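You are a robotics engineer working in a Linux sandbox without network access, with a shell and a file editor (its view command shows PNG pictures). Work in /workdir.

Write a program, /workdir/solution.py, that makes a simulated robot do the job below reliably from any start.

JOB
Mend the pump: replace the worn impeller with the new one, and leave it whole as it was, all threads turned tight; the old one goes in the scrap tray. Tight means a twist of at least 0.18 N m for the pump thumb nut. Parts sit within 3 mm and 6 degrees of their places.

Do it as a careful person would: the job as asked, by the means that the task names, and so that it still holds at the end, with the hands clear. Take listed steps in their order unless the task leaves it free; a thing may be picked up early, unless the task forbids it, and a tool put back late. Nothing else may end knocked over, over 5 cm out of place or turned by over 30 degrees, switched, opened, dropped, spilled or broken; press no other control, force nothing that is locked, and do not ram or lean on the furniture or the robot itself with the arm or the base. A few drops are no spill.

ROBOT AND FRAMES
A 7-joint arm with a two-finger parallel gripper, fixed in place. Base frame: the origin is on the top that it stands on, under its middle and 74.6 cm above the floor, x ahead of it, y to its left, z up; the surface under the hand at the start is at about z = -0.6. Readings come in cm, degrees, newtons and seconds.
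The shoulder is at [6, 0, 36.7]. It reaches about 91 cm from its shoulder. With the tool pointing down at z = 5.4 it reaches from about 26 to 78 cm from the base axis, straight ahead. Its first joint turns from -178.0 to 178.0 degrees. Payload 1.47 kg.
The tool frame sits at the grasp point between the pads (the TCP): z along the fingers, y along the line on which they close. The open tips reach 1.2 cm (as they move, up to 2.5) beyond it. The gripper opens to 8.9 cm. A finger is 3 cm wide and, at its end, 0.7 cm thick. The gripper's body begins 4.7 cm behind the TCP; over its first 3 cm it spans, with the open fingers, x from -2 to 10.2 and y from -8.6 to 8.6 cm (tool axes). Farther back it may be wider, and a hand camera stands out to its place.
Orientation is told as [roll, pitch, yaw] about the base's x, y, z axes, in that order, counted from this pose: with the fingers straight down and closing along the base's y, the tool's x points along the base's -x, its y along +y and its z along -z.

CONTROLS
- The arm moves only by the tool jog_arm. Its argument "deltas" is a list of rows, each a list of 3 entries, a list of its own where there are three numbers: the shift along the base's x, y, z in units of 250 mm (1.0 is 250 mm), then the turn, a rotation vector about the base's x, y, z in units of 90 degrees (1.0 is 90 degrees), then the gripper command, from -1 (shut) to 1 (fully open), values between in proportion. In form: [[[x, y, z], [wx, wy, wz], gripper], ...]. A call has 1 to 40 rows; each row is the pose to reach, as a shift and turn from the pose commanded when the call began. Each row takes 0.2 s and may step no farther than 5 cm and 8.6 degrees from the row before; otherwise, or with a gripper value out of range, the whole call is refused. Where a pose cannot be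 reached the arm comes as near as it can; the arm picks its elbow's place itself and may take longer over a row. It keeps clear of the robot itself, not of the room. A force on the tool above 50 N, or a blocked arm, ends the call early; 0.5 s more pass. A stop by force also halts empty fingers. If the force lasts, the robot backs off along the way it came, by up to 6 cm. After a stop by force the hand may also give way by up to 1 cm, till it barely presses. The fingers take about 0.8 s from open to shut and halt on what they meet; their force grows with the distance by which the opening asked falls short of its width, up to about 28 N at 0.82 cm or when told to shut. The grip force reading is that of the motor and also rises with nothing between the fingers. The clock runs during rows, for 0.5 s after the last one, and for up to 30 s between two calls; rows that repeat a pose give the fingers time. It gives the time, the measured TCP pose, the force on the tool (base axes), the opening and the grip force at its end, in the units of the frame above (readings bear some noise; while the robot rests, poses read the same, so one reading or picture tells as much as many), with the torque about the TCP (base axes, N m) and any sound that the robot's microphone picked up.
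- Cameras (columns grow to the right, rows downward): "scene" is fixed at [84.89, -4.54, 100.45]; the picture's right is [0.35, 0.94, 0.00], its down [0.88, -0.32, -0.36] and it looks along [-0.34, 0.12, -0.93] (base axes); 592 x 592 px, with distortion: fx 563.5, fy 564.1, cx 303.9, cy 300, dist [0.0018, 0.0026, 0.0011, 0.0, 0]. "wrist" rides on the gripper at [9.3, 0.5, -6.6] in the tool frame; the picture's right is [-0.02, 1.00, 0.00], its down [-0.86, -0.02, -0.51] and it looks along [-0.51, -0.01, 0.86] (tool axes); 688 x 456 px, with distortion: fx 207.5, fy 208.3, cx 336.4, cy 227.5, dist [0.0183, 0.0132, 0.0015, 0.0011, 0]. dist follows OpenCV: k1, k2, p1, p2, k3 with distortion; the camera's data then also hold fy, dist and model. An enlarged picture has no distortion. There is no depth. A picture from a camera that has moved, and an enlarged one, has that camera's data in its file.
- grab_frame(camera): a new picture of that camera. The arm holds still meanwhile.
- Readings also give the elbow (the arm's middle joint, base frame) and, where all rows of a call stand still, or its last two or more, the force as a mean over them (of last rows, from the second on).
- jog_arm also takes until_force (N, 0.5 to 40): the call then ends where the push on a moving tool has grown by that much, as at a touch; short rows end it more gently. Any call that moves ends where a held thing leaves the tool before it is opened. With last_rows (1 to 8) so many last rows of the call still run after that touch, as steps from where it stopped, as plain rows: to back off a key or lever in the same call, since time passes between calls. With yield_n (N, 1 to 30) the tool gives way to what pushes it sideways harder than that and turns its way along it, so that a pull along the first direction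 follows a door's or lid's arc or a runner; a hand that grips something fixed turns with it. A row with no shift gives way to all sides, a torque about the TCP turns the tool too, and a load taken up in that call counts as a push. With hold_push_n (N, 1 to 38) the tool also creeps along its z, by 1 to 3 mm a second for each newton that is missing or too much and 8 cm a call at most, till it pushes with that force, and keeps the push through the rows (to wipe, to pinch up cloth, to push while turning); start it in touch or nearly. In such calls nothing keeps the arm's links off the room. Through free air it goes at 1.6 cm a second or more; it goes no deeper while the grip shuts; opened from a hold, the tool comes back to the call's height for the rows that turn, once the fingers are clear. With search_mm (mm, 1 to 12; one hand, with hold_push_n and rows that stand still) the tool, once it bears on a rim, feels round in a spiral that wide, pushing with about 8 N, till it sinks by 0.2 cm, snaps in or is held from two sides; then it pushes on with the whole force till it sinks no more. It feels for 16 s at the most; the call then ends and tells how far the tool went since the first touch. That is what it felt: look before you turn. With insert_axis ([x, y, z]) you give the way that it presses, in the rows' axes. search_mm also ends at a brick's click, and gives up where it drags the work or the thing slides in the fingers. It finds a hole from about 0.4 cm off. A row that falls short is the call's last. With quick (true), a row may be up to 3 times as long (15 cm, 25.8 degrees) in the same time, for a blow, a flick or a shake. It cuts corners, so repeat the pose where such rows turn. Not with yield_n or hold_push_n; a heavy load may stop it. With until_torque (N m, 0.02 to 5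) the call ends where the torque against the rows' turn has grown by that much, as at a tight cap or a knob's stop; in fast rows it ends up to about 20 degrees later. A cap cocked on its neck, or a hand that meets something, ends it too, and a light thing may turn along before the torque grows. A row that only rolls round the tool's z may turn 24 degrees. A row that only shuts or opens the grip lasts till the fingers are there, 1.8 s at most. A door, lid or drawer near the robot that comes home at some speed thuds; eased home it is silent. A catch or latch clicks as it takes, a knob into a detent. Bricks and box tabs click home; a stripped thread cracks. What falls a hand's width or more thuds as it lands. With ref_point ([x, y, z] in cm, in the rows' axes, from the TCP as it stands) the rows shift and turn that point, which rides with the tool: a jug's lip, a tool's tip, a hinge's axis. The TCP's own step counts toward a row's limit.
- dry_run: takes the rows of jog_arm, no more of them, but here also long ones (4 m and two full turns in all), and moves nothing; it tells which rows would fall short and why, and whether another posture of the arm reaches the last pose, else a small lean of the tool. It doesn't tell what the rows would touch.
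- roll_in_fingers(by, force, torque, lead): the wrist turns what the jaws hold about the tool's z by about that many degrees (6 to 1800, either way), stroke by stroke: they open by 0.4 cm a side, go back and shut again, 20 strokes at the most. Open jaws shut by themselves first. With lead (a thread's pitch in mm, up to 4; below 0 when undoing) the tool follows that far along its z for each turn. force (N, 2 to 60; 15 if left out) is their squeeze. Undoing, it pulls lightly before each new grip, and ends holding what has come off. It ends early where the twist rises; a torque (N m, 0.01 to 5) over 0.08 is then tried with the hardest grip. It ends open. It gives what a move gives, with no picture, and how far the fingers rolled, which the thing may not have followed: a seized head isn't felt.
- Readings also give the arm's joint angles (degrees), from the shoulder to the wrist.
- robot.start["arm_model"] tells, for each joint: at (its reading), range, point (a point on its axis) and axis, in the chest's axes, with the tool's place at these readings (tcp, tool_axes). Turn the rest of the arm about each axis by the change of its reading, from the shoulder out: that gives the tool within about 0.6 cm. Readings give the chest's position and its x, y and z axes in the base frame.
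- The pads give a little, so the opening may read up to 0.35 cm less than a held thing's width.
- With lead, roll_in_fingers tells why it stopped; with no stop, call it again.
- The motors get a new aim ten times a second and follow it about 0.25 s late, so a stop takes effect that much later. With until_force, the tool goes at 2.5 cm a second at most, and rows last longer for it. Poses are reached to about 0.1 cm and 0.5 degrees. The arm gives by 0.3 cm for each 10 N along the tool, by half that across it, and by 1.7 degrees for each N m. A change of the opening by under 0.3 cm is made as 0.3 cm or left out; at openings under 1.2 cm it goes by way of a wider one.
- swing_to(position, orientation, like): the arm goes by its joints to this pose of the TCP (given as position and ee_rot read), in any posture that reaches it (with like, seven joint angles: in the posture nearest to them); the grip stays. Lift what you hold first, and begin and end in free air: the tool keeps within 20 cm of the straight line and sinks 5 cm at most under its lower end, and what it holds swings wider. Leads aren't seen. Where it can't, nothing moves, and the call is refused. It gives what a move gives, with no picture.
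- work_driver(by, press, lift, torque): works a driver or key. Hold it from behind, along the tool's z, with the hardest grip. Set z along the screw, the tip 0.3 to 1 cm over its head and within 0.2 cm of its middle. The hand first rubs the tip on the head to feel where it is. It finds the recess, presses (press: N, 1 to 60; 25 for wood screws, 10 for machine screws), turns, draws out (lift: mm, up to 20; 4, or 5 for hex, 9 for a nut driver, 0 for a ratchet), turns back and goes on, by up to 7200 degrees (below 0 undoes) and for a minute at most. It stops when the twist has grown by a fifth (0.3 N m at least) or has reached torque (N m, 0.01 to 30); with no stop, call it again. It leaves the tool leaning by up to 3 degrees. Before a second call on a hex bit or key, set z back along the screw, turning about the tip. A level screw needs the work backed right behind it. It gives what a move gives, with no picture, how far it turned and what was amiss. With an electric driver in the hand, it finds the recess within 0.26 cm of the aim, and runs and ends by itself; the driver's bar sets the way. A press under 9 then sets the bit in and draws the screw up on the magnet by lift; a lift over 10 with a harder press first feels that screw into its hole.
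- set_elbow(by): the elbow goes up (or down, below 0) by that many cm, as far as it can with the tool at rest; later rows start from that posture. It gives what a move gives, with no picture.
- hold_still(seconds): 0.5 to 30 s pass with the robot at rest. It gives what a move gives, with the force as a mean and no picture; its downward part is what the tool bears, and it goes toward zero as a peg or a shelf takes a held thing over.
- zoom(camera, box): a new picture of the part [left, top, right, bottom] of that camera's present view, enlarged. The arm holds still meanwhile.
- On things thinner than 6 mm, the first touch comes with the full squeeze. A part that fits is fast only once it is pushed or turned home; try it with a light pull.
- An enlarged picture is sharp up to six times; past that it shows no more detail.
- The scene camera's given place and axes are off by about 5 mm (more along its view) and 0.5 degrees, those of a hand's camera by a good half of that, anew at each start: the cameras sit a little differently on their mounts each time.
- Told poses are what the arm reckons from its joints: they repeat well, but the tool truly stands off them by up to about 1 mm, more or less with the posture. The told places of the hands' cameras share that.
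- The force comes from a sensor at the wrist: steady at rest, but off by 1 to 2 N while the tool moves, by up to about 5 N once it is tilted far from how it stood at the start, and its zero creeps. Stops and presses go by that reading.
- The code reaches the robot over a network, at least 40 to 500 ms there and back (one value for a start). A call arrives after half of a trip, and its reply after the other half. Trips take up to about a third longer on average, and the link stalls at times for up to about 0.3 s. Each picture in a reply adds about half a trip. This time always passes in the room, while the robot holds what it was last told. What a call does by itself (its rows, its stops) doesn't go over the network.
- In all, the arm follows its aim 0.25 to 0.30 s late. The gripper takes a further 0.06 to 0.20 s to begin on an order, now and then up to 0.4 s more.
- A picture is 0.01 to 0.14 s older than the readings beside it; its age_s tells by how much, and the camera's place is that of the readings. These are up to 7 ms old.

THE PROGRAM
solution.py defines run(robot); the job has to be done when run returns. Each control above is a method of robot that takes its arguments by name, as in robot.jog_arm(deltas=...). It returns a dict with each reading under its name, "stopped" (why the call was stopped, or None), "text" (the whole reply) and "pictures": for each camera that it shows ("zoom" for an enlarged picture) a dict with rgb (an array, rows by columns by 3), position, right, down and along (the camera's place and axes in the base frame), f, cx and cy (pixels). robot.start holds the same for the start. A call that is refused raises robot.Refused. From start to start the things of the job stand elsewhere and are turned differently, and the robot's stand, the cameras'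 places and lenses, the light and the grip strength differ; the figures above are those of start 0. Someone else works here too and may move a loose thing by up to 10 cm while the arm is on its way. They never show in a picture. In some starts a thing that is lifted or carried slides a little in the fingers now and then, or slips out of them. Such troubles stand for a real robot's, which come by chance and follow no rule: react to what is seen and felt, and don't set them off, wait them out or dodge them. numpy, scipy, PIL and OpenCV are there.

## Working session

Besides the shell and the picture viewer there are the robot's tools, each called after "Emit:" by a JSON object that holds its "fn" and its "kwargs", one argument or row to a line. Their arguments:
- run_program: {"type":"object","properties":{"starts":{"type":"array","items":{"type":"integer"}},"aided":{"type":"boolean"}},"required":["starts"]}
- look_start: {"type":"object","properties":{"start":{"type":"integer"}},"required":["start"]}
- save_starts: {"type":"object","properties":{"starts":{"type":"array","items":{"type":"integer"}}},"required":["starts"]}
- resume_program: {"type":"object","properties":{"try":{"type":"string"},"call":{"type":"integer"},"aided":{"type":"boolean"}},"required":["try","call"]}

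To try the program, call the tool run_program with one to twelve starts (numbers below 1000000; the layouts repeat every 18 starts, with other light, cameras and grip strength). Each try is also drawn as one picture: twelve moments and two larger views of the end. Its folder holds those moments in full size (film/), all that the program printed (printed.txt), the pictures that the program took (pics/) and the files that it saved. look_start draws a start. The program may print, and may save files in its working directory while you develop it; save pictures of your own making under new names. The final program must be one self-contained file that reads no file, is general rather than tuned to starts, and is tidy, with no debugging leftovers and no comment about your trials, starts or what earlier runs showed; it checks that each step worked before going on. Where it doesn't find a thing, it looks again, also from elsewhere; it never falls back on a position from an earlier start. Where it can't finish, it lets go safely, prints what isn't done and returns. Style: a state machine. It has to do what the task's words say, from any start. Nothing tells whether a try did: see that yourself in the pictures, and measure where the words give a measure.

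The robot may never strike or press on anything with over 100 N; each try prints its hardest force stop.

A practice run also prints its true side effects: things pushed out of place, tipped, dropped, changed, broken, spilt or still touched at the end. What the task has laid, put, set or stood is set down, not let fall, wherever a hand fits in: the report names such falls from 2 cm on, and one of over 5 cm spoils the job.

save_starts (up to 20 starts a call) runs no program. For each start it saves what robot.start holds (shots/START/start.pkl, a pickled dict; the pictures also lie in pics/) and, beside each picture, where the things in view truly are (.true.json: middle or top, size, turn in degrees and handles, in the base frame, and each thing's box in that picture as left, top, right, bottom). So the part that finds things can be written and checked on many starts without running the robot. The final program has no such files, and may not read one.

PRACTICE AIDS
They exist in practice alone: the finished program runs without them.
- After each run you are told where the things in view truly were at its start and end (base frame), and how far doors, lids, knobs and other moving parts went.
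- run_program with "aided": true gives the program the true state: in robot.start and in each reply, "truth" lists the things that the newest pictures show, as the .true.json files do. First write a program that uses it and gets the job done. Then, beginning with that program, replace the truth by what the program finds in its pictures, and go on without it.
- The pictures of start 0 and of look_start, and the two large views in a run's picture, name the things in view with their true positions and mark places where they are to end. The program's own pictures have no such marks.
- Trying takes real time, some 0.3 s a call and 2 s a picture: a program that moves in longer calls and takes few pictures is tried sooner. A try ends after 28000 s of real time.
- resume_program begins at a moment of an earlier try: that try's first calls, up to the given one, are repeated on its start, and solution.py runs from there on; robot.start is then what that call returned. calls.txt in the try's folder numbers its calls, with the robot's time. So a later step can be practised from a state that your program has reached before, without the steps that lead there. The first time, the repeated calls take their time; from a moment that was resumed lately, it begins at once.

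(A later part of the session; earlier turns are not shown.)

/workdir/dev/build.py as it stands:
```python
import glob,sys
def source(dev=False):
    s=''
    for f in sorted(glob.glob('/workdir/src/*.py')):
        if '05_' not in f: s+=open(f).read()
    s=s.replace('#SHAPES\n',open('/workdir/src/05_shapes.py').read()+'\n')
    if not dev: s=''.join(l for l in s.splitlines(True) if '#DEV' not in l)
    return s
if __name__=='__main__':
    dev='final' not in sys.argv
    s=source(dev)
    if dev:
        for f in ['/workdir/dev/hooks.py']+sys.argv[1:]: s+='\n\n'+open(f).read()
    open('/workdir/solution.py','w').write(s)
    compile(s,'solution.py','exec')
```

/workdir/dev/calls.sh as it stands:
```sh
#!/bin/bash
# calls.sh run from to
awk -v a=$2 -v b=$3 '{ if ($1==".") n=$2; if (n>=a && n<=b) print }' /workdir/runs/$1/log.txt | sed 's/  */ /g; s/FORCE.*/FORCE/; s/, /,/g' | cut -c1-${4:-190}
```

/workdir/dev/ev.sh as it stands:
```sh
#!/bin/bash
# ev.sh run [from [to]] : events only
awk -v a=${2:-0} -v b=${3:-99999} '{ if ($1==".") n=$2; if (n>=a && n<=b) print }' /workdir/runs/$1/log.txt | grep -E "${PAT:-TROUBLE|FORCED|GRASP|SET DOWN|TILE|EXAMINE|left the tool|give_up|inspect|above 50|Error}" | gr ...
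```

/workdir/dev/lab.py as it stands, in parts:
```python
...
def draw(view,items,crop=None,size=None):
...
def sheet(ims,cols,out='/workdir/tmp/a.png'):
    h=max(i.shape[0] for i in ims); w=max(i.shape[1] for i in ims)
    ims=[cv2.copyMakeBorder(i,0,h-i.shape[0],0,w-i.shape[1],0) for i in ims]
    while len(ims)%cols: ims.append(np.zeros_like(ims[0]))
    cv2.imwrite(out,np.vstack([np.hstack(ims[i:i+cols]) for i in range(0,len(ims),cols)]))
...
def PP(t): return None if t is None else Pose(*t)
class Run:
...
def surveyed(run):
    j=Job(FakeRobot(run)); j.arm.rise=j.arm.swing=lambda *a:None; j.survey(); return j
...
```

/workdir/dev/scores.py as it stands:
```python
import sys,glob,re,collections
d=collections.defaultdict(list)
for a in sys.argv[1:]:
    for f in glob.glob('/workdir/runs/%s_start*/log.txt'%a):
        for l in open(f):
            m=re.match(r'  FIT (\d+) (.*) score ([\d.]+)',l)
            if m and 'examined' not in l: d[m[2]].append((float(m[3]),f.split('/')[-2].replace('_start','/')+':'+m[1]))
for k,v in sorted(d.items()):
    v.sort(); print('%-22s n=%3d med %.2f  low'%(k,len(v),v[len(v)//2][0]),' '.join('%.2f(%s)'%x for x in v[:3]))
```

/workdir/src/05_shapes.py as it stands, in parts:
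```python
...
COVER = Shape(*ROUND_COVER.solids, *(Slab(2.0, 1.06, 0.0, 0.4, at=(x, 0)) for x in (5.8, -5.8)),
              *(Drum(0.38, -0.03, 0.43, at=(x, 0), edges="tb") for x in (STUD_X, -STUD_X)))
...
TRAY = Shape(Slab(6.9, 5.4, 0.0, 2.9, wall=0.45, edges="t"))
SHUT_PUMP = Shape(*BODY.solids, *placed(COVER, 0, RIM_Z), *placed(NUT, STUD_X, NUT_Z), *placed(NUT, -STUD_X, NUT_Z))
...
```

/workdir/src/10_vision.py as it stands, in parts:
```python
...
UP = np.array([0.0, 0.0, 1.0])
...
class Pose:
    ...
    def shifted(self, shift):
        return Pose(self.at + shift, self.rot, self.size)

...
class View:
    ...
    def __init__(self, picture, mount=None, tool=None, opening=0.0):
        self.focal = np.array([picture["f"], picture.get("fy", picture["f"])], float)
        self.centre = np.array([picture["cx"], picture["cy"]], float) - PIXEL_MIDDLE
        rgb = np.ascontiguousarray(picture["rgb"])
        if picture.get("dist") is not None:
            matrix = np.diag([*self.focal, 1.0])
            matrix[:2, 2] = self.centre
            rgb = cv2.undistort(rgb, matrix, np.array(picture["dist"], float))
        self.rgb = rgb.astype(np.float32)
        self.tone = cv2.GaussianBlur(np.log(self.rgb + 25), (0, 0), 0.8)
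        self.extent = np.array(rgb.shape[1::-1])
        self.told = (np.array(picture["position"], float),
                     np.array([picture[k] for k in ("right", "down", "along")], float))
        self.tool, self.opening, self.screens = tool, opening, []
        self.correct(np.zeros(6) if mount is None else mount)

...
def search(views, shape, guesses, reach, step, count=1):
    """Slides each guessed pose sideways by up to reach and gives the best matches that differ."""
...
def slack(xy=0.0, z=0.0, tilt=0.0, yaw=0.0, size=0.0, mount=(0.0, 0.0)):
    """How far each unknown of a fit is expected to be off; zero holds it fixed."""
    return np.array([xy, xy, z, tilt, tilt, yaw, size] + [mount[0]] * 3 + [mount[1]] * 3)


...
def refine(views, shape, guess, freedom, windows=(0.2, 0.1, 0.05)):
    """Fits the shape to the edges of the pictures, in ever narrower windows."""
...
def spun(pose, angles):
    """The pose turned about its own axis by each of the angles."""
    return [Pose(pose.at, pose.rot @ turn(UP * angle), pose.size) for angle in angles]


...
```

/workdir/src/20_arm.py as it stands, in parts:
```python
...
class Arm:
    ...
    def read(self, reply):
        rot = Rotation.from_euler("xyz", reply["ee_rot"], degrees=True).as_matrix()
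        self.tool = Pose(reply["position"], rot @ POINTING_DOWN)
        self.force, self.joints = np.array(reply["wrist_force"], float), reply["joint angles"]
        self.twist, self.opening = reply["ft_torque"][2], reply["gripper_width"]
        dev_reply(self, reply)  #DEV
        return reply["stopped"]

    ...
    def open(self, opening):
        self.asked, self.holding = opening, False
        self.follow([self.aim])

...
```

Emit:
{"fn": "resume_program", "kwargs": {
  "try": "018_start3",
  "call": 320,
  "aided": true
}}

```text
start 3: the program ran to its end; ended at 857 s after 52 calls; force stops 0; side effects: none; picture: runs/023_start3/film.png
truly, at the start (base frame, cm): drain pump middle [51.5, 30.2, 4.3], turned 130.0 degrees; new impeller middle [73.4, 21.2, 1.0], turned -105.0 degrees; lint strainer middle [52.1, 30.7, 9.2], turned 130.0 degrees; pump cover middle [52.1, 30.7, 11.1], turned 130.0 degrees; pump thumb nut middle [56.3, 25.7, 9.6], turned -130.0 degrees; pump thumb nut middle [47.8, 35.7, 9.5], turned 1.0 degrees; drainer scrap top [31.3, 31.2, -0.4], turned 152.0 degrees; scrap tray middle [31.3, 31.2, 0.7], turned 152.0 degrees
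truly, at the end (base frame, cm): drain pump middle [51.4, 30.2, 4.3], turned 131.0 degrees; new impeller middle [73.4, 21.2, 1.0], turned -105.0 degrees; lint strainer middle [51.9, 30.7, 9.2], turned 131.0 degrees; pump cover middle [30.9, 55.6, 2.2], turned 60.0 degrees; pump thumb nut middle [48.9, 14.6, 0.1], turned 173.0 degrees; pump thumb nut middle [41.1, 42.7, 0.1], turned 12.0 degrees; drainer scrap top [31.3, 31.2, -0.4], turned 152.0 degrees; scrap tray middle [31.3, 31.2, 0.7], turned 152.0 degrees
0 lines;
```

```bash
cd /workdir && export PAT="TROUBLE|FORCED|GRASP|SET DOWN|examined|left the tool|give_up|inspect|above 50|Error"; dev/ev.sh 023_start3 | sed -E 's/d\(tool\) \[[^]]*\]//' | head -40
```

```text
 FIT 16 cover examined score 0.73 [46.04 10.76 2.28] yaw 109.2 tilt 138.7  TRUE [46.0,10.8,2.3] 109.0 139
GRASP 198.08 [47.19 7.45 9.85] roll -81.05 lean -30.0 span 2.07 mid [0.72 0. 8.28] axis [0.95 -0. 0.32]
SET DOWN 70.50 [28.43 51.47 11.23] roll -6.45 lean 55.0 tilt 53.84
 FIT 51 cover examined score 0.84 [30.88 55.57 2.11] yaw 59.8 tilt 0.0  TRUE [30.9,55.6,2.2] 60.0 0
```

```bash
cd /workdir && cp -r src tmp/src_v3 && cat > tmp/t.py <<'EOF'
exec(open('dev/lab.py').read())
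for d in sorted(glob.glob('runs/01[2578]_start*')):
    try: j=surveyed(d[5:])
    except Exception as e: print(d,e); continue
    print(d[5:],*['%.2f %s'%(p.score,p.at[:2].round()) for p in (j.bench.pump,j.bench.tray,j.spare.pose)])
EOF
python3 tmp/t.py | sort -t t -k3 -u; python3 dev/build.py
```

```text
012_start0 0.81 [45. 10.] 0.65 [76. 10.] 0.76 [33. 21.]
012_start1 0.79 [48. 21.] 0.70 [66. 29.] 0.80 [26. 18.]
018_start10 0.74 [ 31. -32.] 0.63 [ 52. -47.] 0.80 [22. -7.]
012_start12 0.74 [45.  4.] 0.68 [68.  8.] 0.78 [20.  8.]
017_start12 0.74 [45.  4.] 0.68 [68.  8.] 0.79 [20.  8.]
012_start2 0.77 [42. 19.] 0.68 [69. 20.] 0.79 [22. 17.]
017_start3 0.73 [53. 30.] 0.69 [32. 31.] 0.76 [74. 21.]
012_start3 0.74 [53. 30.] 0.70 [32. 31.] 0.76 [74. 21.]
012_start4 0.81 [40. 11.] 0.65 [62. 17.] 0.85 [19. 14.]
015_start4 0.81 [40. 11.] 0.66 [62. 17.] 0.85 [19. 14.]
012_start5 0.79 [41. 19.] 0.63 [64. 11.] 0.80 [18. 16.]
012_start6 0.78 [38. 19.] 0.61 [60. 18.] 0.80 [21. 19.]
015_start6 0.78 [38. 19.] 0.62 [60. 18.] 0.80 [21. 19.]
015_start7 0.85 [53. 13.] 0.72 [76. 20.] 0.79 [25. 15.]
018_start9 0.79 [41.  2.] 0.62 [63. 11.] 0.76 [22. 10.]
015_start9 0.79 [41.  2.] 0.62 [63. 11.] 0.77 [22. 10.]
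```

Emit:
{"fn": "run_program", "kwargs": {
  "starts": [0,3,4,5,7,8,9,10,11,13,14,16],
  "aided": true
}}

```text
start 0: the program ran to its end; ended at 1102 s after 545 calls; force stops 0; side effects: none; picture: runs/024_start0/film.png
truly, at the start (base frame, cm): drain pump middle [45.0, 10.6, 4.6], turned -68.0 degrees; new impeller middle [31.9, 21.7, 1.0], turned -60.0 degrees; lint strainer middle [44.3, 10.3, 9.7], turned -68.0 degrees; pump cover middle [44.3, 10.3, 11.7], turned -68.0 degrees; pump thumb nut middle [41.7, 16.6, 10.1], turned -13.0 degrees; pump thumb nut middle [46.9, 4.1, 10.1], turned 61.0 degrees; drainer scrap top [75.7, 10.9, -0.2], turned 22.0 degrees; spare part board middle [29.0, 15.9, -0.2], turned -4.0 degrees; scrap tray middle [75.7, 10.9, 0.9], turned 22.0 degrees; pump leaflet middle [48.0, 51.5, 12.7], turned -4.0 degrees
truly, at the end (base frame, cm): drain pump middle [44.8, 10.6, 4.6], turned -67.0 degrees; lint strainer middle [44.2, 10.3, 9.7], turned -68.0 degrees; pump cover middle [44.2, 10.3, 11.7], turned 113.0 degrees; pump thumb nut middle [41.4, 16.5, 10.0], turned -1.0 degrees; pump thumb nut middle [46.8, 4.0, 10.0], turned 68.0 degrees; worn impeller middle [75.0, 10.9, 0.9], turned -54.0 degrees; drainer scrap top [75.7, 10.9, -0.2], turned 22.0 degrees; spare part board middle [29.0, 15.9, -0.2], turned -4.0 degrees
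3 lines; The pump is mended and the worn impeller lies in the scrap tray.

start 3: the program ran to its end; ended at 1409 s after 677 calls; force stops 0; side effects: none; picture: runs/024_start3/film.png
truly, at the start (base frame, cm): drain pump middle [51.5, 30.2, 4.3], turned 130.0 degrees; new impeller middle [73.4, 21.2, 1.0], turned -105.0 degrees; lint strainer middle [52.1, 30.7, 9.2], turned 130.0 degrees; pump cover middle [52.1, 30.7, 11.1], turned 130.0 degrees; pump thumb nut middle [56.3, 25.7, 9.6], turned -130.0 degrees; pump thumb nut middle [47.8, 35.7, 9.5], turned 1.0 degrees; drainer scrap top [31.3, 31.2, -0.4], turned 152.0 degrees; scrap tray middle [31.3, 31.2, 0.7], turned 152.0 degrees
truly, at the end (base frame, cm): drain pump middle [51.2, 30.0, 4.3], turned 130.0 degrees; lint strainer middle [51.7, 30.6, 9.2], turned 127.0 degrees; pump cover middle [51.8, 30.5, 11.1], turned 130.0 degrees; pump thumb nut middle [56.0, 25.5, 9.4], turned -92.0 degrees; pump thumb nut middle [47.5, 35.5, 9.4], turned 167.0 degrees; worn impeller middle [31.2, 31.3, 0.7], turned 135.0 degrees; drainer scrap top [31.3, 31.2, -0.4], turned 152.0 degrees; scrap tray middle [31.3, 31.2, 0.7], turned 152.0 degrees; spare part board middle [72.5, 23.6, -0.4], turned 175.0 degrees; pump leaflet middle [52.7, -8.8, 12.5], turned 174.0 degrees
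4 lines; The pump is mended and the worn impeller lies in the scrap tray.

start 4: the program ran to its end; ended at 1129 s after 522 calls; force stops 0; side effects: none; picture: runs/024_start4/film.png
truly, at the start (base frame, cm): drain pump middle [41.0, 11.5, 4.5], turned -16.0 degrees; new impeller middle [19.3, 14.2, 1.0], turned 18.0 degrees; lint strainer middle [40.8, 10.7, 9.6], turned -16.0 degrees; pump cover middle [40.8, 10.7, 11.7], turned -16.0 degrees; pump thumb nut middle [34.1, 12.6, 9.9], turned -16.0 degrees; pump thumb nut middle [47.4, 8.8, 10.1], turned 136.0 degrees; drainer scrap top [63.6, 17.3, -0.4], turned 4.0 degrees; scrap tray middle [63.6, 17.3, 0.7], turned 4.0 degrees; spare part board middle [22.9, 15.0, -0.4], turned 4.0 degrees
truly, at the end (base frame, cm): drain pump middle [40.9, 11.4, 4.5], turned -16.0 degrees; lint strainer middle [40.6, 10.7, 9.6], turned -12.0 degrees; pump cover middle [40.7, 10.7, 11.7], turned -16.0 degrees; pump thumb nut middle [34.0, 12.5, 9.9], turned -173.0 degrees; pump thumb nut middle [47.3, 8.8, 9.9], turned -178.0 degrees; spare part board middle [22.9, 15.0, -0.4], turned 4.0 degrees; scrap tray middle [63.6, 17.3, 0.7], turned 4.0 degrees
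1 lines; The pump is mended and the worn impeller lies in the scrap tray.

start 5: the program ran to its end; ended at 1128 s after 560 calls; force stops 0; side effects: none; picture: runs/024_start5/film.png
truly, at the start (base frame, cm): drain pump middle [42.0, 19.6, 4.7], turned -51.0 degrees; new impeller middle [18.9, 15.8, 1.4], turned -77.0 degrees; lint strainer middle [41.3, 19.1, 9.7], turned -51.0 degrees; pump cover middle [41.3, 19.1, 11.7], turned -51.0 degrees; pump thumb nut middle [37.1, 24.4, 10.1], turned -178.0 degrees; pump thumb nut middle [45.6, 13.9, 10.2], turned 145.0 degrees; drainer scrap top [65.2, 10.5, -0.1], turned -20.0 degrees; pump leaflet middle [43.6, 49.3, 12.8], turned -6.0 degrees; spare part board middle [18.1, 12.3, -0.1], turned -10.0 degrees; purple t-shirt middle [-6.0, 51.9, 2.8], its own corners (two of the hem, then the upper outer ends) [[-6.1, 45.7, -0.3], [-5.6, 51.0, -0.3], [4.4, 54.2, -0.4], [-13.5, 47.3, -0.4]], the middle of its top edge [-3.9, 60.8, 0.0], 19% lying open
truly, at the end (base frame, cm): drain pump middle [41.8, 19.6, 4.7], turned -51.0 degrees; lint strainer middle [41.2, 19.2, 9.7], turned -51.0 degrees; pump cover middle [41.2, 19.2, 11.7], turned -52.0 degrees; pump thumb nut middle [36.9, 24.4, 10.0], turned -32.0 degrees; pump thumb nut middle [45.4, 13.9, 10.0], turned 23.0 degrees; worn impeller middle [64.8, 10.4, 1.0], turned -59.0 degrees; drainer scrap top [65.2, 10.5, -0.1], turned -20.0 degrees; spare part board middle [18.1, 12.3, -0.1], turned -10.0 degrees; pump leaflet middle [43.6, 49.3, 12.8], turned -6.0 degrees; scrap tray middle [65.2, 10.5, 1.0], turned -20.0 degrees
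2 lines; The pump is mended and the worn impeller lies in the scrap tray.

start 7: the program ran to its end; ended at 1002 s after 523 calls; force stops 0; side effects: none; picture: runs/024_start7/film.png
truly, at the start (base frame, cm): drain pump middle [52.5, 13.7, 4.7], turned -12.0 degrees; new impeller middle [24.7, 14.8, 1.4], turned 117.0 degrees; lint strainer middle [52.3, 12.9, 9.7], turned -12.0 degrees; pump cover middle [52.3, 12.9, 11.7], turned -12.0 degrees; pump thumb nut middle [45.8, 14.3, 10.1], turned -5.0 degrees; pump thumb nut middle [58.9, 11.5, 10.1], turned 27.0 degrees; drainer scrap top [76.4, 20.9, 0.0], turned -3.0 degrees
truly, at the end (base frame, cm): drain pump middle [52.4, 13.7, 4.7], turned -12.0 degrees; lint strainer middle [52.3, 12.9, 9.7], turned -12.0 degrees; pump cover middle [52.3, 13.0, 11.7], turned 167.0 degrees; pump thumb nut middle [45.6, 14.4, 10.0], turned -154.0 degrees; pump thumb nut middle [58.7, 11.5, 10.0], turned -105.0 degrees; worn impeller middle [75.2, 20.5, 1.0], turned -10.0 degrees; drainer scrap top [76.4, 20.9, 0.0], turned -3.0 degrees; spare part board middle [24.2, 16.1, 0.0], turned 35.0 degrees; scrap tray middle [76.4, 20.9, 1.1], turned -3.0 degrees
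2 lines; The pump is mended and the worn impeller lies in the scrap tray.

start 8: the program ran to its end; ended at 1071 s after 515 calls; force stops 0; side effects: none; picture: runs/024_start8/film.png
truly, at the start (base frame, cm): drain pump middle [45.2, -27.8, 5.2], turned -37.0 degrees; new impeller middle [27.2, -10.9, 1.7], turned -109.0 degrees; lint strainer middle [44.7, -28.4, 10.2], turned -37.0 degrees; pump cover middle [44.7, -28.4, 12.2], turned -37.0 degrees; pump thumb nut middle [39.3, -24.3, 10.7], turned 60.0 degrees; pump thumb nut middle [50.1, -32.5, 10.5], turned -37.0 degrees; drainer scrap top [55.8, -50.8, 0.3], turned -32.0 degrees; pump leaflet middle [67.1, -6.7, 13.2], turned -52.0 degrees; spare part board middle [22.6, -9.5, 0.3], turned -55.0 degrees
truly, at the end (base frame, cm): drain pump middle [45.0, -27.7, 5.2], turned -37.0 degrees; lint strainer middle [44.5, -28.4, 10.2], turned -30.0 degrees; pump cover middle [44.6, -28.3, 12.2], turned -37.0 degrees; pump thumb nut middle [39.1, -24.2, 10.5], turned -73.0 degrees; pump thumb nut middle [50.0, -32.4, 10.5], turned 104.0 degrees; worn impeller middle [55.4, -50.0, 1.4], turned -45.0 degrees; drainer scrap top [55.8, -50.8, 0.3], turned -32.0 degrees; spare part board middle [22.6, -9.5, 0.3], turned -55.0 degrees; pump leaflet middle [67.1, -6.7, 13.2], turned -52.0 degrees; scrap tray middle [55.8, -50.8, 1.4], turned -32.0 degrees
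5 lines; The pump is mended and the worn impeller lies in the scrap tray.

start 9: the program ran to its end; ended at 1339 s after 535 calls; force stops 0; side effects: none; picture: runs/024_start9/film.png
truly, at the start (base frame, cm): drain pump middle [40.6, 2.6, 4.7], turned 34.0 degrees; new impeller middle [22.2, 10.2, 1.4], turned 42.0 degrees; lint strainer middle [41.0, 2.0, 9.5], turned 34.0 degrees; pump cover middle [41.0, 2.0, 11.4], turned 34.0 degrees; pump thumb nut middle [35.6, -1.6, 10.0], turned 131.0 degrees; pump thumb nut middle [46.4, 5.6, 10.0], turned 78.0 degrees; drainer scrap top [62.6, 11.0, 0.1], turned 18.0 degrees; scrap tray middle [62.6, 11.0, 1.2], turned 18.0 degrees; spare part board middle [21.9, 11.0, 0.1], turned 2.0 degrees
truly, at the end (base frame, cm): drain pump middle [40.4, 2.8, 4.7], turned 34.0 degrees; lint strainer middle [41.0, 2.1, 9.5], turned 34.0 degrees; pump cover middle [41.0, 2.1, 11.4], turned 33.0 degrees; pump thumb nut middle [35.4, -1.4, 9.8], turned -101.0 degrees; pump thumb nut middle [46.2, 5.7, 9.8], turned -178.0 degrees; worn impeller middle [62.4, 11.2, 1.1], turned 44.0 degrees; drainer scrap top [62.6, 11.0, 0.1], turned 18.0 degrees; spare part board middle [21.9, 11.0, 0.1], turned 2.0 degrees; scrap tray middle [62.6, 11.0, 1.2], turned 18.0 degrees
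2 lines; The pump is mended and the worn impeller lies in the scrap tray.

start 10: the program ran to its end; ended at 1117 s after 531 calls; force stops 0; side effects: none; picture: runs/024_start10/film.png
truly, at the start (base frame, cm): drain pump middle [31.4, -32.0, 4.3], turned -64.0 degrees; new impeller middle [22.1, -8.1, 1.1], turned -121.0 degrees; lint strainer middle [30.7, -32.4, 9.1], turned -64.0 degrees; pump cover middle [30.7, -32.4, 11.1], turned -64.0 degrees; pump thumb nut middle [27.9, -26.5, 9.5], turned -26.0 degrees; pump thumb nut middle [33.6, -38.3, 9.5], turned 78.0 degrees; drainer scrap top [51.9, -48.5, -0.4], turned -25.0 degrees; pump leaflet middle [58.9, -1.3, 12.5], turned -47.0 degrees; spare part board middle [17.5, -9.2, -0.4], turned -58.0 degrees
truly, at the end (base frame, cm): drain pump middle [31.4, -32.0, 4.3], turned -64.0 degrees; lint strainer middle [30.8, -32.4, 9.1], turned -63.0 degrees; pump cover middle [30.8, -32.4, 11.1], turned -63.0 degrees; pump thumb nut middle [27.8, -26.5, 9.4], turned -32.0 degrees; pump thumb nut middle [33.6, -38.2, 9.4], turned -20.0 degrees; worn impeller middle [52.0, -48.7, 0.7], turned -62.0 degrees; drainer scrap top [51.9, -48.5, -0.4], turned -25.0 degrees; spare part board middle [17.5, -9.2, -0.4], turned -58.0 degrees; scrap tray middle [51.9, -48.5, 0.7], turned -25.0 degrees
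2 lines; The pump is mended and the worn impeller lies in the scrap tray.

start 11: the program ran to its end; ended at 1010 s after 555 calls; force stops 0; side effects: none; picture: runs/024_start11/film.png
truly, at the start (base frame, cm): drain pump middle [46.8, 28.6, 4.9], turned 36.0 degrees; new impeller middle [32.4, 15.6, 1.7], turned 178.0 degrees; lint strainer middle [47.2, 28.0, 9.8], turned 36.0 degrees; pump cover middle [47.2, 28.0, 11.7], turned 36.0 degrees; pump thumb nut middle [41.9, 24.2, 10.1], turned 36.0 degrees; pump thumb nut middle [52.5, 31.9, 10.1], turned 36.0 degrees; drainer scrap top [76.9, 15.6, 0.3], turned -1.0 degrees; pump leaflet middle [49.4, 56.8, 13.2], turned -4.0 degrees; spare part board middle [28.2, 19.2, 0.3], turned -1.0 degrees
truly, at the end (base frame, cm): drain pump middle [46.7, 28.6, 4.9], turned 36.0 degrees; lint strainer middle [47.2, 28.0, 9.8], turned 36.0 degrees; pump cover middle [47.2, 28.0, 11.7], turned 36.0 degrees; pump thumb nut middle [41.9, 24.1, 10.1], turned -98.0 degrees; pump thumb nut middle [52.5, 31.8, 10.1], turned -130.0 degrees; worn impeller middle [76.6, 15.6, 1.3], turned 0.0 degrees; drainer scrap top [76.9, 15.6, 0.3], turned -1.0 degrees; spare part board middle [28.2, 19.2, 0.3], turned -1.0 degrees; pump leaflet middle [49.4, 56.8, 13.2], turned -4.0 degrees
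2 lines; The pump is mended and the worn impeller lies in the scrap tray.

start 13: the program ran to its end; ended at 1119 s after 570 calls; force stops 0; side effects: none; picture: runs/024_start13/film.png
truly, at the start (base frame, cm): drain pump middle [44.8, 29.2, 4.4], turned -27.0 degrees; new impeller middle [22.7, 20.5, 1.1], turned -44.0 degrees; lint strainer middle [44.5, 28.5, 9.4], turned -27.0 degrees; pump cover middle [44.5, 28.5, 11.4], turned -27.0 degrees; pump thumb nut middle [38.5, 31.5, 9.8], turned -33.0 degrees; pump thumb nut middle [50.4, 25.5, 9.8], turned 30.0 degrees; drainer scrap top [70.0, 20.0, -0.3], turned 2.0 degrees
truly, at the end (base frame, cm): drain pump middle [44.5, 29.1, 4.4], turned -26.0 degrees; lint strainer middle [44.0, 28.3, 9.4], turned -26.0 degrees; pump cover middle [44.0, 28.3, 11.4], turned -26.0 degrees; pump thumb nut middle [38.1, 31.3, 9.7], turned 86.0 degrees; pump thumb nut middle [50.1, 25.5, 9.7], turned 145.0 degrees; worn impeller middle [69.8, 19.9, 0.8], turned -47.0 degrees; drainer scrap top [70.0, 20.0, -0.3], turned 2.0 degrees; spare part board middle [22.2, 23.7, -0.3], turned 24.0 degrees; pump leaflet middle [42.0, 58.3, 12.6], turned -1.0 degrees; scrap tray middle [70.0, 20.0, 0.8], turned 2.0 degrees
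7 lines; The pump is mended and the worn impeller lies in the scrap tray.

start 14: the program ran to its end; ended at 1158 s after 525 calls; force stops 0; side effects: none; picture: runs/024_start14/film.png
truly, at the start (base frame, cm): drain pump middle [51.5, 17.8, 4.8], turned 53.0 degrees; new impeller middle [19.9, 23.9, 1.5], turned 123.0 degrees; lint strainer middle [52.1, 17.3, 9.7], turned 53.0 degrees; pump cover middle [52.1, 17.3, 11.7], turned 53.0 degrees; pump thumb nut middle [48.1, 12.0, 10.2], turned 21.0 degrees; pump thumb nut middle [56.1, 22.7, 10.0], turned 53.0 degrees; drainer scrap top [70.3, 31.2, 0.1], turned 6.0 degrees; scrap tray middle [70.3, 31.2, 1.2], turned 6.0 degrees; spare part board middle [22.4, 22.2, 0.0], turned 12.0 degrees
truly, at the end (base frame, cm): drain pump middle [51.3, 17.7, 4.8], turned 53.0 degrees; lint strainer middle [52.1, 17.3, 9.7], turned 52.0 degrees; pump cover middle [52.0, 17.3, 11.7], turned 53.0 degrees; pump thumb nut middle [47.9, 11.9, 10.0], turned 94.0 degrees; pump thumb nut middle [55.9, 22.5, 10.0], turned 176.0 degrees; worn impeller middle [70.7, 31.3, 1.1], turned 54.0 degrees; drainer scrap top [70.3, 31.2, 0.1], turned 6.0 degrees; spare part board middle [22.4, 22.2, 0.0], turned 12.0 degrees; scrap tray middle [70.3, 31.2, 1.2], turned 6.0 degrees
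1 lines; The pump is mended and the worn impeller lies in the scrap tray.

start 16: the program ran to its end; ended at 902 s after 483 calls; force stops 0; side effects: none; picture: runs/024_start16/film.png
truly, at the start (base frame, cm): drain pump middle [41.9, 20.2, 4.1], turned 89.0 degrees; new impeller middle [25.4, 27.6, 0.9], turned -78.0 degrees; lint strainer middle [42.6, 20.2, 9.0], turned 89.0 degrees; pump cover middle [42.6, 20.2, 10.9], turned 89.0 degrees; pump thumb nut middle [42.5, 13.6, 9.4], turned 96.0 degrees; pump thumb nut middle [42.8, 26.7, 9.4], turned 6.0 degrees; drainer scrap top [60.7, 26.6, -0.5], turned -42.0 degrees; pump leaflet middle [39.1, 60.6, 12.3], turned 6.0 degrees; spare part board middle [23.4, 23.1, -0.5], turned 18.0 degrees; scrap tray middle [60.7, 26.6, 0.6], turned -42.0 degrees
truly, at the end (base frame, cm): drain pump middle [41.6, 20.2, 4.1], turned 88.0 degrees; lint strainer middle [42.5, 20.3, 9.0], turned 88.0 degrees; pump cover middle [42.4, 20.3, 10.9], turned 89.0 degrees; pump thumb nut middle [42.2, 13.7, 9.3], turned -69.0 degrees; pump thumb nut middle [42.6, 26.7, 9.3], turned -40.0 degrees; worn impeller middle [60.7, 27.2, 0.5], turned 91.0 degrees; drainer scrap top [60.7, 26.6, -0.5], turned -42.0 degrees; spare part board middle [23.4, 23.1, -0.5], turned 18.0 degrees; scrap tray middle [60.7, 26.6, 0.6], turned -42.0 degrees
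1 lines; The pump is mended and the worn impeller lies in the scrap tray.
```

```bash
cd /workdir; for d in runs/024_start*; do echo "== $d $(grep -c 'left the tool' $d/log.txt) $(grep -o -E '(thud|crack)[a-z]*' $d/log.txt | sort | uniq -c | tr -d '\n')"; grep Setback $d/out.txt | cut -c18-; grep -E "offer gap|push gap|press gap" $d/log.txt | awk '{printf "%s%s ", substr($1,1,2), $3} END {print ""}';  grep twists $d/log.txt | cut -c8- | tr -d '\n' | sed 's/  */ /g'; echo; done; python3 dev/scores.py 024
```

```text
== runs/024_start0 0 
cover in park: it bears too early.
shaft cap in fetch: it is no longer where it was.
of2.71 pu-0.31 of0.158 pu0.148 pr-0.049 of-0.067 of-0.062 of0.482 of0.454 
[0. 0.24 0.28 0.25 0.25 0.42][0. 0.18 0.21 0.18 0.26 0.3 ]
== runs/024_start10 0 
worn impeller in scrap: the scrap tray has moved.
of2.636 pu-0.244 of0.171 pu0.081 pr-0.069 of-0.02 of-0.034 of0.442 of0.474 
[0. 0.23 0.35][0. 0.19 0.12 0.19 0.28 0.33]
== runs/024_start11 0 
thumb nut in fetch: the fingers did not get hold of it.
of2.666 pu-0.194 of0.148 pu0.138 pr-0.048 of-0.014 of0.031 of0.566 of0.62 
[ 0. 0.01 -0.04 0.07 0.1 0.15 0.11 0.21 0.18 0.25 0.34][0. 0.17 0.22 0.25 0.2 0.31]
== runs/024_start13 0 
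thumb nut in measure: the pump is not where it was seen.
thumb nut in measure: the pump is not where it was seen.
thumb nut in measure: the pump is not where it was seen.
thumb nut in measure: the pump is not where it was seen.
thumb nut in measure: the pump is not where it was seen.
worn impeller in scrap: the scrap tray has moved.
of2.605 pu-0.255 of0.101 pu-0.019 pr-0.041 of-0.039 of-0.014 of0.478 of0.425 
[0. 0.16 0.25 0.31][ 0. 0.12 0.11 0.05 -0.02 -0.04 -0.1 0.18 0.1 0.22 0.18 0.32]
== runs/024_start14 0 
of-0.087 pu-0.147 of0.172 pu0.163 pr-0.074 of-0.007 of0.012 of0.515 of0.531 
[0. 0.2 0.15 0.18 0.31][0. 0.19 0.09 0.23 0.15 0.21 0.26 0.45]
== runs/024_start16 0 
of2.642 pu-0.269 of0.203 pu0.193 pr-0.068 of-0.008 of-0.029 of0.461 of0.489 
[0. 0.07 0.2 0.17 0.24 0.25 0.33][0. 0.12 0.2 0.27 0.2 0.25 0.24 0.42]
== runs/024_start3 2 
thumb nut in offer: it slipped out of the fingers.
thumb nut in offer: it slipped out of the fingers.
thumb nut in fetch: it is no longer where it was.
of2.691 pu-0.169 of0.135 pu0.115 pr-0.045 of-0.065 of-0.006 of0.448 of0.437 
[0. 0.22 0.13 0.3 ][0. 0.32]
== runs/024_start4 0 
of2.822 pu-0.198 of0.216 pu0.216 pr-0.048 of-0.023 of0.028 of0.476 of0.446 
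[0. 0.19 0.21 0.25 0.27 0.39][0. 0.15 0.26 0.27 0.3 ]
== runs/024_start5 0 
cover in offer: it does not go in.
of-0.07 pu-0.12 of0.142 pu0.133 pr-0.036 of-0.01 of1.217 of-0.009 of0.436 of0.401 
[0. 0.21 0.14 0.21 0.37][ 0. 0.09 0.16 0.17 0.15 0.1 0.04 0. -0.01 -0.04 0.23 0.21 0.21 0.3 ]
== runs/024_start7 0 
cover in offer: it does not go in.
of2.701 pu-0.208 of0.179 pu0.169 pr-0.0 of-0.046 of1.148 of-0.011 of0.533 of0.519 
[0. 0.21 0.23 0.3 ][0. 0.1 0.11 0.27 0.27 0.36]
== runs/024_start8 0 
new impeller in locate: the arm does not reach that far.
new impeller in locate: the arm does not reach that far.
new impeller in locate: the arm does not reach that far.
new impeller in locate: the arm does not reach that far.
of2.817 pu-0.142 of0.158 pu0.138 pr-0.07 of-0.012 of-0.002 of0.614 of0.502 
[ 0. 0.19 0.16 0.24 0.21 0.18 0.14 0.12 0.07 0.04 -0.03 -0.02 0.24 0.31][0. 0.16 0.17 0.14 0.29 0.24 0.4 ]
== runs/024_start9 0 
shaft cap in fetch: it is no longer where it was.
of2.526 pu-0.254 of0.153 pu0.033 pr-0.082 of-0.122 of-0.051 of0.494 of0.588 
[0. 0.16 0.22 0.18 0.31][0. 0.18 0.17 0.17 0.34]
cover free             n= 28 med 0.85  low 0.64(024/5:386) 0.76(024/5:427) 0.76(024/7:351)
cover held             n= 28 med 0.85  low 0.64(024/5:386) 0.76(024/5:427) 0.76(024/7:351)
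cover lying            n= 25 med 0.88  low 0.82(024/13:414) 0.83(024/0:405) 0.84(024/4:376)
cover seated           n= 24 med 0.82  low 0.77(024/3:142) 0.78(024/0:420) 0.79(024/3:396)
new impeller free      n= 24 med 0.92  low 0.81(024/5:273) 0.83(024/8:278) 0.84(024/13:333)
new impeller held      n= 24 med 0.91  low 0.82(024/13:333) 0.82(024/5:273) 0.83(024/8:278)
new impeller lying     n= 12 med 0.93  low 0.89(024/13:329) 0.89(024/5:265) 0.90(024/9:280)
new impeller seated    n= 12 med 0.81  low 0.76(024/0:328) 0.78(024/14:308) 0.79(024/11:314)
pump                   n=106 med 0.83  low 0.00(024/13:11) 0.00(024/13:22) 0.00(024/13:33)
pump near              n=218 med 0.75  low 0.50(024/13:494) 0.51(024/13:505) 0.54(024/0:327)
shaft cap free         n= 24 med 1.00  low 0.94(024/5:330) 0.96(024/3:324) 0.96(024/4:329)
shaft cap held         n= 24 med 1.00  low 0.94(024/5:330) 0.96(024/10:336) 0.96(024/16:290)
shaft cap lying        n= 26 med 0.98  low 0.16(024/9:307) 0.22(024/0:332) 0.88(024/0:206)
shaft cap seated       n= 24 med 1.00  low 0.95(024/5:354) 0.96(024/14:195) 0.97(024/14:349)
strainer free          n= 24 med 0.95  low 0.87(024/13:399) 0.87(024/14:357) 0.89(024/8:340)
strainer held          n= 24 med 0.95  low 0.87(024/13:399) 0.88(024/14:357) 0.89(024/5:362)
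strainer lying         n= 24 med 0.86  low 0.76(024/13:229) 0.76(024/5:156) 0.79(024/8:191)
strainer seated        n= 24 med 0.85  low 0.62(024/14:370) 0.69(024/9:378) 0.74(024/3:376)
thumb nut free         n= 50 med 0.98  low 0.92(024/8:382) 0.93(024/4:464) 0.93(024/8:452)
thumb nut held         n= 50 med 0.97  low 0.88(024/4:464) 0.91(024/8:382) 0.93(024/8:452)
thumb nut lying        n= 52 med 0.93  low 0.00(024/3:597) 0.82(024/9:75) 0.85(024/10:69)
thumb nut seated       n= 48 med 0.97  low 0.90(024/4:454) 0.90(024/5:21) 0.90(024/8:21)
tray                   n= 15 med 0.66  low 0.56(024/0:541) 0.57(024/10:527) 0.61(024/8:511)
tray near              n= 23 med 0.50  low 0.33(024/13:274) 0.42(024/10:221) 0.46(024/16:217)
worn impeller lying    n= 22 med 0.89  low 0.68(024/0:242) 0.70(024/0:542) 0.70(024/5:557)
worn impeller seated   n= 12 med 0.84  low 0.78(024/5:184) 0.79(024/13:257) 0.80(024/0:212)
```

```bash
cd /workdir && grep -E "^survey|calibrated|FIT [0-9]+ pump score" runs/024_start13/log.txt | head -14 | sed 's/np.float32//g; s/array//g' | cut -c1-200; cat > tmp/t.py <<'EOF'
exec(open('dev/lab.py').read())
r=Run('024_start13')
fs=[f for f in r.fits if f['tag']=='pump' and len(f['ns'])==4]
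ims=[]
for f in (fs[0],fs[-1]):
    guess=PP(f['before']); views=[r.view(n) for n in f['ns']]
    guesses = [pose.shifted(UP * z) for pose in spun(guess, (-2, 0, 2)) for z in (-1.6, -0.8, 0, 0.8, 1.6)]
    print(guess.size,guess.yaw,f['pose'][2])
    for view in views:
        rough = search([view], SHUT_PUMP, guesses, 2.0, 0.1)[0]
        pose = refine([view], SHUT_PUMP, rough, slack(xy=0.5, z=1, tilt=0.5, yaw=3), (0.3, 0.2, 0.1, 0.05))
        print('%.2f %.2f'%(rough.score,pose.score),rough.at-guess.at,pose.at-guess.at,pose.yaw)
        if len(ims)<4: ims.append(draw(view,[(SHUT_PUMP,pose)],1.1,400))
sheet(ims,4)
EOF
python3 tmp/t.py
```

```text
survey [(([42.35, 28.46,  0.05]), (0.7268199)), (([67.56, 19.88,  0.  ]), (0.68315375)), (([20.25, 20.51,  0.76]), (0.78774637))]
  FIT 11 pump score 0.00 [42.35 28.46  7.63] yaw 153.6 tilt 0.0 d(tool) [0. 0. 0.] TRUE [44.8, 29.2, 4.4] -27.0 0
survey [(([42.35, 28.46,  0.05]), (0.72166485)), (([67.56, 19.96,  0.  ]), (0.7269677)), (([20.24, 20.51,  0.76]), (0.79228836))]
  FIT 22 pump score 0.00 [42.35 28.46  7.63] yaw 153.4 tilt 0.0 d(tool) [0. 0. 0.] TRUE [44.8, 29.2, 4.4] -27.0 0
survey [(([42.35, 28.46,  0.06]), (0.71508205)), (([67.56, 19.96,  0.  ]), (0.731851)), (([20.24, 20.51,  0.76]), (0.8009629))]
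  FIT 33 pump score 0.00 [42.35 28.46  7.63] yaw 153.6 tilt 0.0 d(tool) [0. 0. 0.] TRUE [44.8, 29.2, 4.4] -27.0 0
survey [(([42.35, 28.46,  0.05]), (0.7140552)), (([67.55, 19.94, -0.  ]), (0.71505266)), (([20.24, 20.51,  0.76]), (0.8079721))]
  FIT 44 pump score 0.00 [42.35 28.46  7.63] yaw 153.5 tilt 0.0 d(tool) [0. 0. 0.] TRUE [44.8, 29.2, 4.4] -27.0 0
survey [(([42.36, 28.45,  0.05]), (0.7317893)), (([67.55, 19.89,  0.  ]), (0.6779287)), (([20.25, 20.52,  0.76]), (0.7953318))]
  FIT 55 pump score 0.00 [42.36 28.45  7.63] yaw 153.6 tilt 0.0 d(tool) [0. 0. 0.] TRUE [44.8, 29.2, 4.4] -27.0 0
survey [(([42.35, 28.46,  0.05]), (0.72632897)), (([67.55, 19.83,  0.  ]), (0.6531683)), (([20.25, 20.51,  0.76]), (0.7866955))]
  FIT 66 pump score 0.77 [44.42 28.51  7.38] yaw 153.4 tilt 0.0 d(tool) [-2.05  0.3   0.19] TRUE [44.8, 29.2, 4.4] -27.0 0
calibrated [44.42 28.51 -0.68] 153.388 0.99 [-0.25  0.09  0.49 -0.11 -0.09 -0.05] [-0.   -0.   -0.54]
  FIT 71 pump score 0.74 [44.41 28.5   6.84] yaw 153.4 tilt 0.0 d(tool) [-0.01 -0.   -0.  ] TRUE [44.8, 29.2, 4.4] -27.0 0
0.9976505560791622 153.56160675127535 0.9976505560791622
0.37 0.80 [ 2.  -0.4  0. ] [ 1.945 -0.104 -0.56 ] 153.4410421521571
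0.19 0.33 [ 1.9  0.  -1.6] [ 1.954  0.06  -1.418] 153.83253874550996
0.29 0.29 [2.  1.1 0.8] [1.925 0.668 0.298] 152.89764601425836
0.29 0.76 [2.  0.5 0. ] [ 1.932  0.24  -0.54 ] 153.4885726635632
0.9983579314348564 153.55845280549386 0.9900771538924951
0.36 0.81 [ 2.  -0.4  0. ] [ 1.968 -0.098 -0.61 ] 153.39892882516423
0.20 0.81 [ 1.8 -0.2 -1.6] [ 2.233 -0.174 -0.544] 153.42104141479078
0.29 0.73 [2.  1.1 0.8] [ 2.328  0.207 -0.593] 153.41509618151713
0.28 0.80 [2.  0.4 0. ] [ 1.97   0.22  -0.549] 153.47170815214594
```

View /workdir/tmp/a.png

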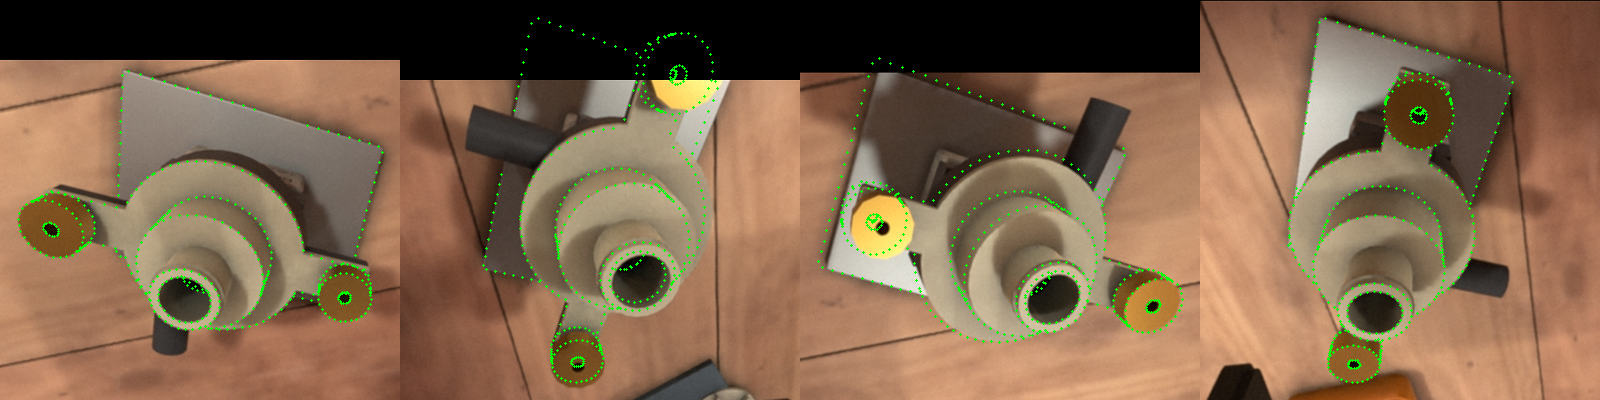

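```bash
cd /workdir && sed -i 's/rough = search(\[view\], SHUT_PUMP, guesses, 2.0, 0.1)\[0\]/rough = search([view], SHUT_PUMP, guesses, 5.0, 0.1)[0]/' src/10_vision.py && for s in 5 7; do grep -E "cover (held|free|lying)|STATE (offer|fetch|park) cover|offer gap|TROUBLE" runs/024_start$s/log.txt | sed -n '/STATE fetch cover/,/TROUBLE/p' | head -9 | sed -E 's/  */ /g' | cut -c1-150; done; dev/calls.sh 024_start5 380 394 | sed 's/ J \[.*//' | cut -c1-120; cat > tmp/t.py <<'EOF'
exec(open('dev/lab.py').read())
ims=[]
for s,n in ((13,274),(10,221),(16,217)):
    r=Run('024_start%d'%s); f=[f for f in r.fits if f['n']==n][0]; print(f['pose'][2],f['before'][2],f['pose'][0]-f['before'][0])
    ims.append(draw(r.view(n),[(TRAY,PP(f['pose']))],1.2,400))
for s,n in ((5,386),(7,351),(5,383)):
    r=Run('024_start%d'%s); f=min([f for f in r.fits if f['tag']=='cover held'],key=lambda f:abs(f['n']-n))
    ims.append(draw(r.view(f['n']),[(COVER,PP(f['pose']))],1.05,400))
sheet(ims,3)
EOF
python3 tmp/t.py
```

```text
STATE fetch cover call 375 t 710.9
 FIT 379 cover lying score 0.85 [34.44 -3.87 2.5 ] yaw 164.8 tilt 0.0 d(tool) [-0.02 -0.01 -0.03] TRUE [34.5, -3.9, 2.6] -15.0 0
 FIT 383 cover held score 0.80 [34.41 -3.84 2.54] yaw 164.8 tilt 0.1 d(tool) [-0.03 0.03 -0.04] TRUE [34.5, -3.9, 2.6] -15.0 0
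 FIT 383 cover free score 0.81 [34.41 -3.84 2.54] yaw 164.7 tilt 0.2 d(tool) [-0.03 0.01 -0.04] TRUE [34.5, -3.9, 2.6] -15.0 0
STATE offer cover call 383 t 726.7
 FIT 386 cover held score 0.64 [41.2 19.03 15.96] yaw 130.1 tilt 0.1 d(tool) [0.07 0.03 0.01] TRUE [41.3, 19.0, 16.0] -56.0 0
 FIT 386 cover free score 0.64 [41.2 19.03 15.96] yaw 130.0 tilt 0.2 d(tool) [0.08 0.02 0.02] TRUE [41.3, 19.0, 16.0] -56.0 0
offer gap 1.217
TROUBLE offer cover it does not go in
STATE fetch cover call 339 t 602.9
 FIT 343 cover lying score 0.90 [33.46 30.98 2.6 ] yaw -134.9 tilt 0.0 d(tool) [-0.03 -0.02 -0.01] TRUE [33.4, 31.0, 2.6] 45.0 0
 FIT 348 cover held score 0.87 [33.45 30.98 2.55] yaw -134.9 tilt 0.1 d(tool) [-0.01 -0.03 0.05] TRUE [33.5, 31.0, 2.6] 45.0 0
 FIT 348 cover free score 0.89 [33.44 30.98 2.54] yaw -134.9 tilt 0.1 d(tool) [-0.01 -0.02 0.05] TRUE [33.5, 31.0, 2.6] 45.0 0
STATE offer cover call 348 t 618.3
 FIT 351 cover held score 0.76 [52.32 12.85 15.93] yaw 169.2 tilt 0.2 d(tool) [ 0.01 -0.01 0.01] TRUE [52.3, 12.8, 16.0] -7.0 0
 FIT 351 cover free score 0.76 [52.32 12.85 15.93] yaw 169.2 tilt 0.2 d(tool) [ 0.01 -0.01 0.01] TRUE [52.3, 12.8, 16.0] -7.0 0
offer gap 1.148
TROUBLE offer cover it does not go in
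 . 380 720.9 arrive<move [34.46,-3.88,10.28] [0.2,0.1,164.9] F [0.6,0.9,-0.6] T 0.01 w 7.17
 . 381 724.8 feel<take [34.51,-3.82,2.72] [0.2,0.1,164.9] F [0.3,1.0,-0.4] T -0.01 w 7.17
 . 382 726.7 open<grip [34.49,-3.83,2.74] [0.1,0.1,164.9] F [-0.2,1.0,2.6] T -0.02 w 5.6
 FIT 383 cover held score 0.80 [34.41 -3.84 2.54] yaw 164.8 tilt 0.1 d(tool) [-0.03 0.03 -0.04] TRUE [34.5,-3.9,2.6] -15
 FIT 383 cover free score 0.81 [34.41 -3.84 2.54] yaw 164.7 tilt 0.2 d(tool) [-0.03 0.01 -0.04] TRUE [34.5,-3.9,2.6] -15
STATE offer cover call 383 t 726.7
 . 384 740.8 arrive<creep [41.25,19.06,16.18] [0.1,0.0,129.5] F [0.3,0.9,-1.0] T 0.01 w 5.56
 FIT 385 pump near score 0.70 [41.11 19.13 -0.55] yaw 129.1 tilt 0.0 d(tool) [-0.03 -0.02 -0. ] TRUE [41.8,19.6,4.7] -51
 FIT 386 cover held score 0.64 [41.2 19.03 15.96] yaw 130.1 tilt 0.1 d(tool) [0.07 0.03 0.01] TRUE [41.3,19.0,16.0] -56.
 FIT 386 cover free score 0.64 [41.2 19.03 15.96] yaw 130.0 tilt 0.2 d(tool) [0.08 0.02 0.02] TRUE [41.3,19.0,16.0] -56.
 . 387 742.9 arrive<move [41.15,19.14,13.52] [-0.2,0.1,128.5] F [0.5,0.9,-1.0] T 0.01 w 5.56
 . 388 745.0 feel<offer [41.25,19.17,13.13] [-0.2,0.1,128.4] F [0.4,0.8,-0.7] T 0.0 w 5.56 stopped in row 6: FORCE
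 . 389 746.1 strain<feel [41.21,19.17,13.13] [-0.3,0.1,128.5] F [-0.2,0.6,3.7] T 0.06 w 5.56
offer gap 1.217
TROUBLE offer cover it does not go in
STATE regroup cover call 389 t 746.1
 . 390 747.9 arrive<move [41.17,19.15,19.93] [-0.2,0.1,128.5] F [0.6,1.1,-1.2] T 0.0 w 5.56
 . 391 751.2 arrive<move [40.5,9.76,19.91] [-0.1,-0.1,-151.9] F [0.4,0.9,-1.3] T 0.0 w 5.56
 FIT 392 pump score 0.73 [41.12 19.12 5.37] yaw 129.3 tilt 0.0 d(tool) [ 0. 0.01 -0. ] TRUE [41.8,19.6,4.7] -51.0 0
STATE choose cover call 392 t 751.2
STATE park cover call 392 t 751.2
SET DOWN 0.182 [34.14 -3.82 2.73] roll -7.269 lean 0.0 tilt 0.0
 . 394 762.7 arrive<creep [34.14,-3.78,7.48] [0.0,-0.3,165.3] F [0.5,1.0,-0.9] T 0.0 w 5.53
1.0147181104364575 1.0 [ 0.417  0.038 -0.021]
1.0060161980446156 1.0108643773559072 [0.235 0.259 0.007]
1.0077810534741491 1.0 [-0.177  0.632 -0.011]
```

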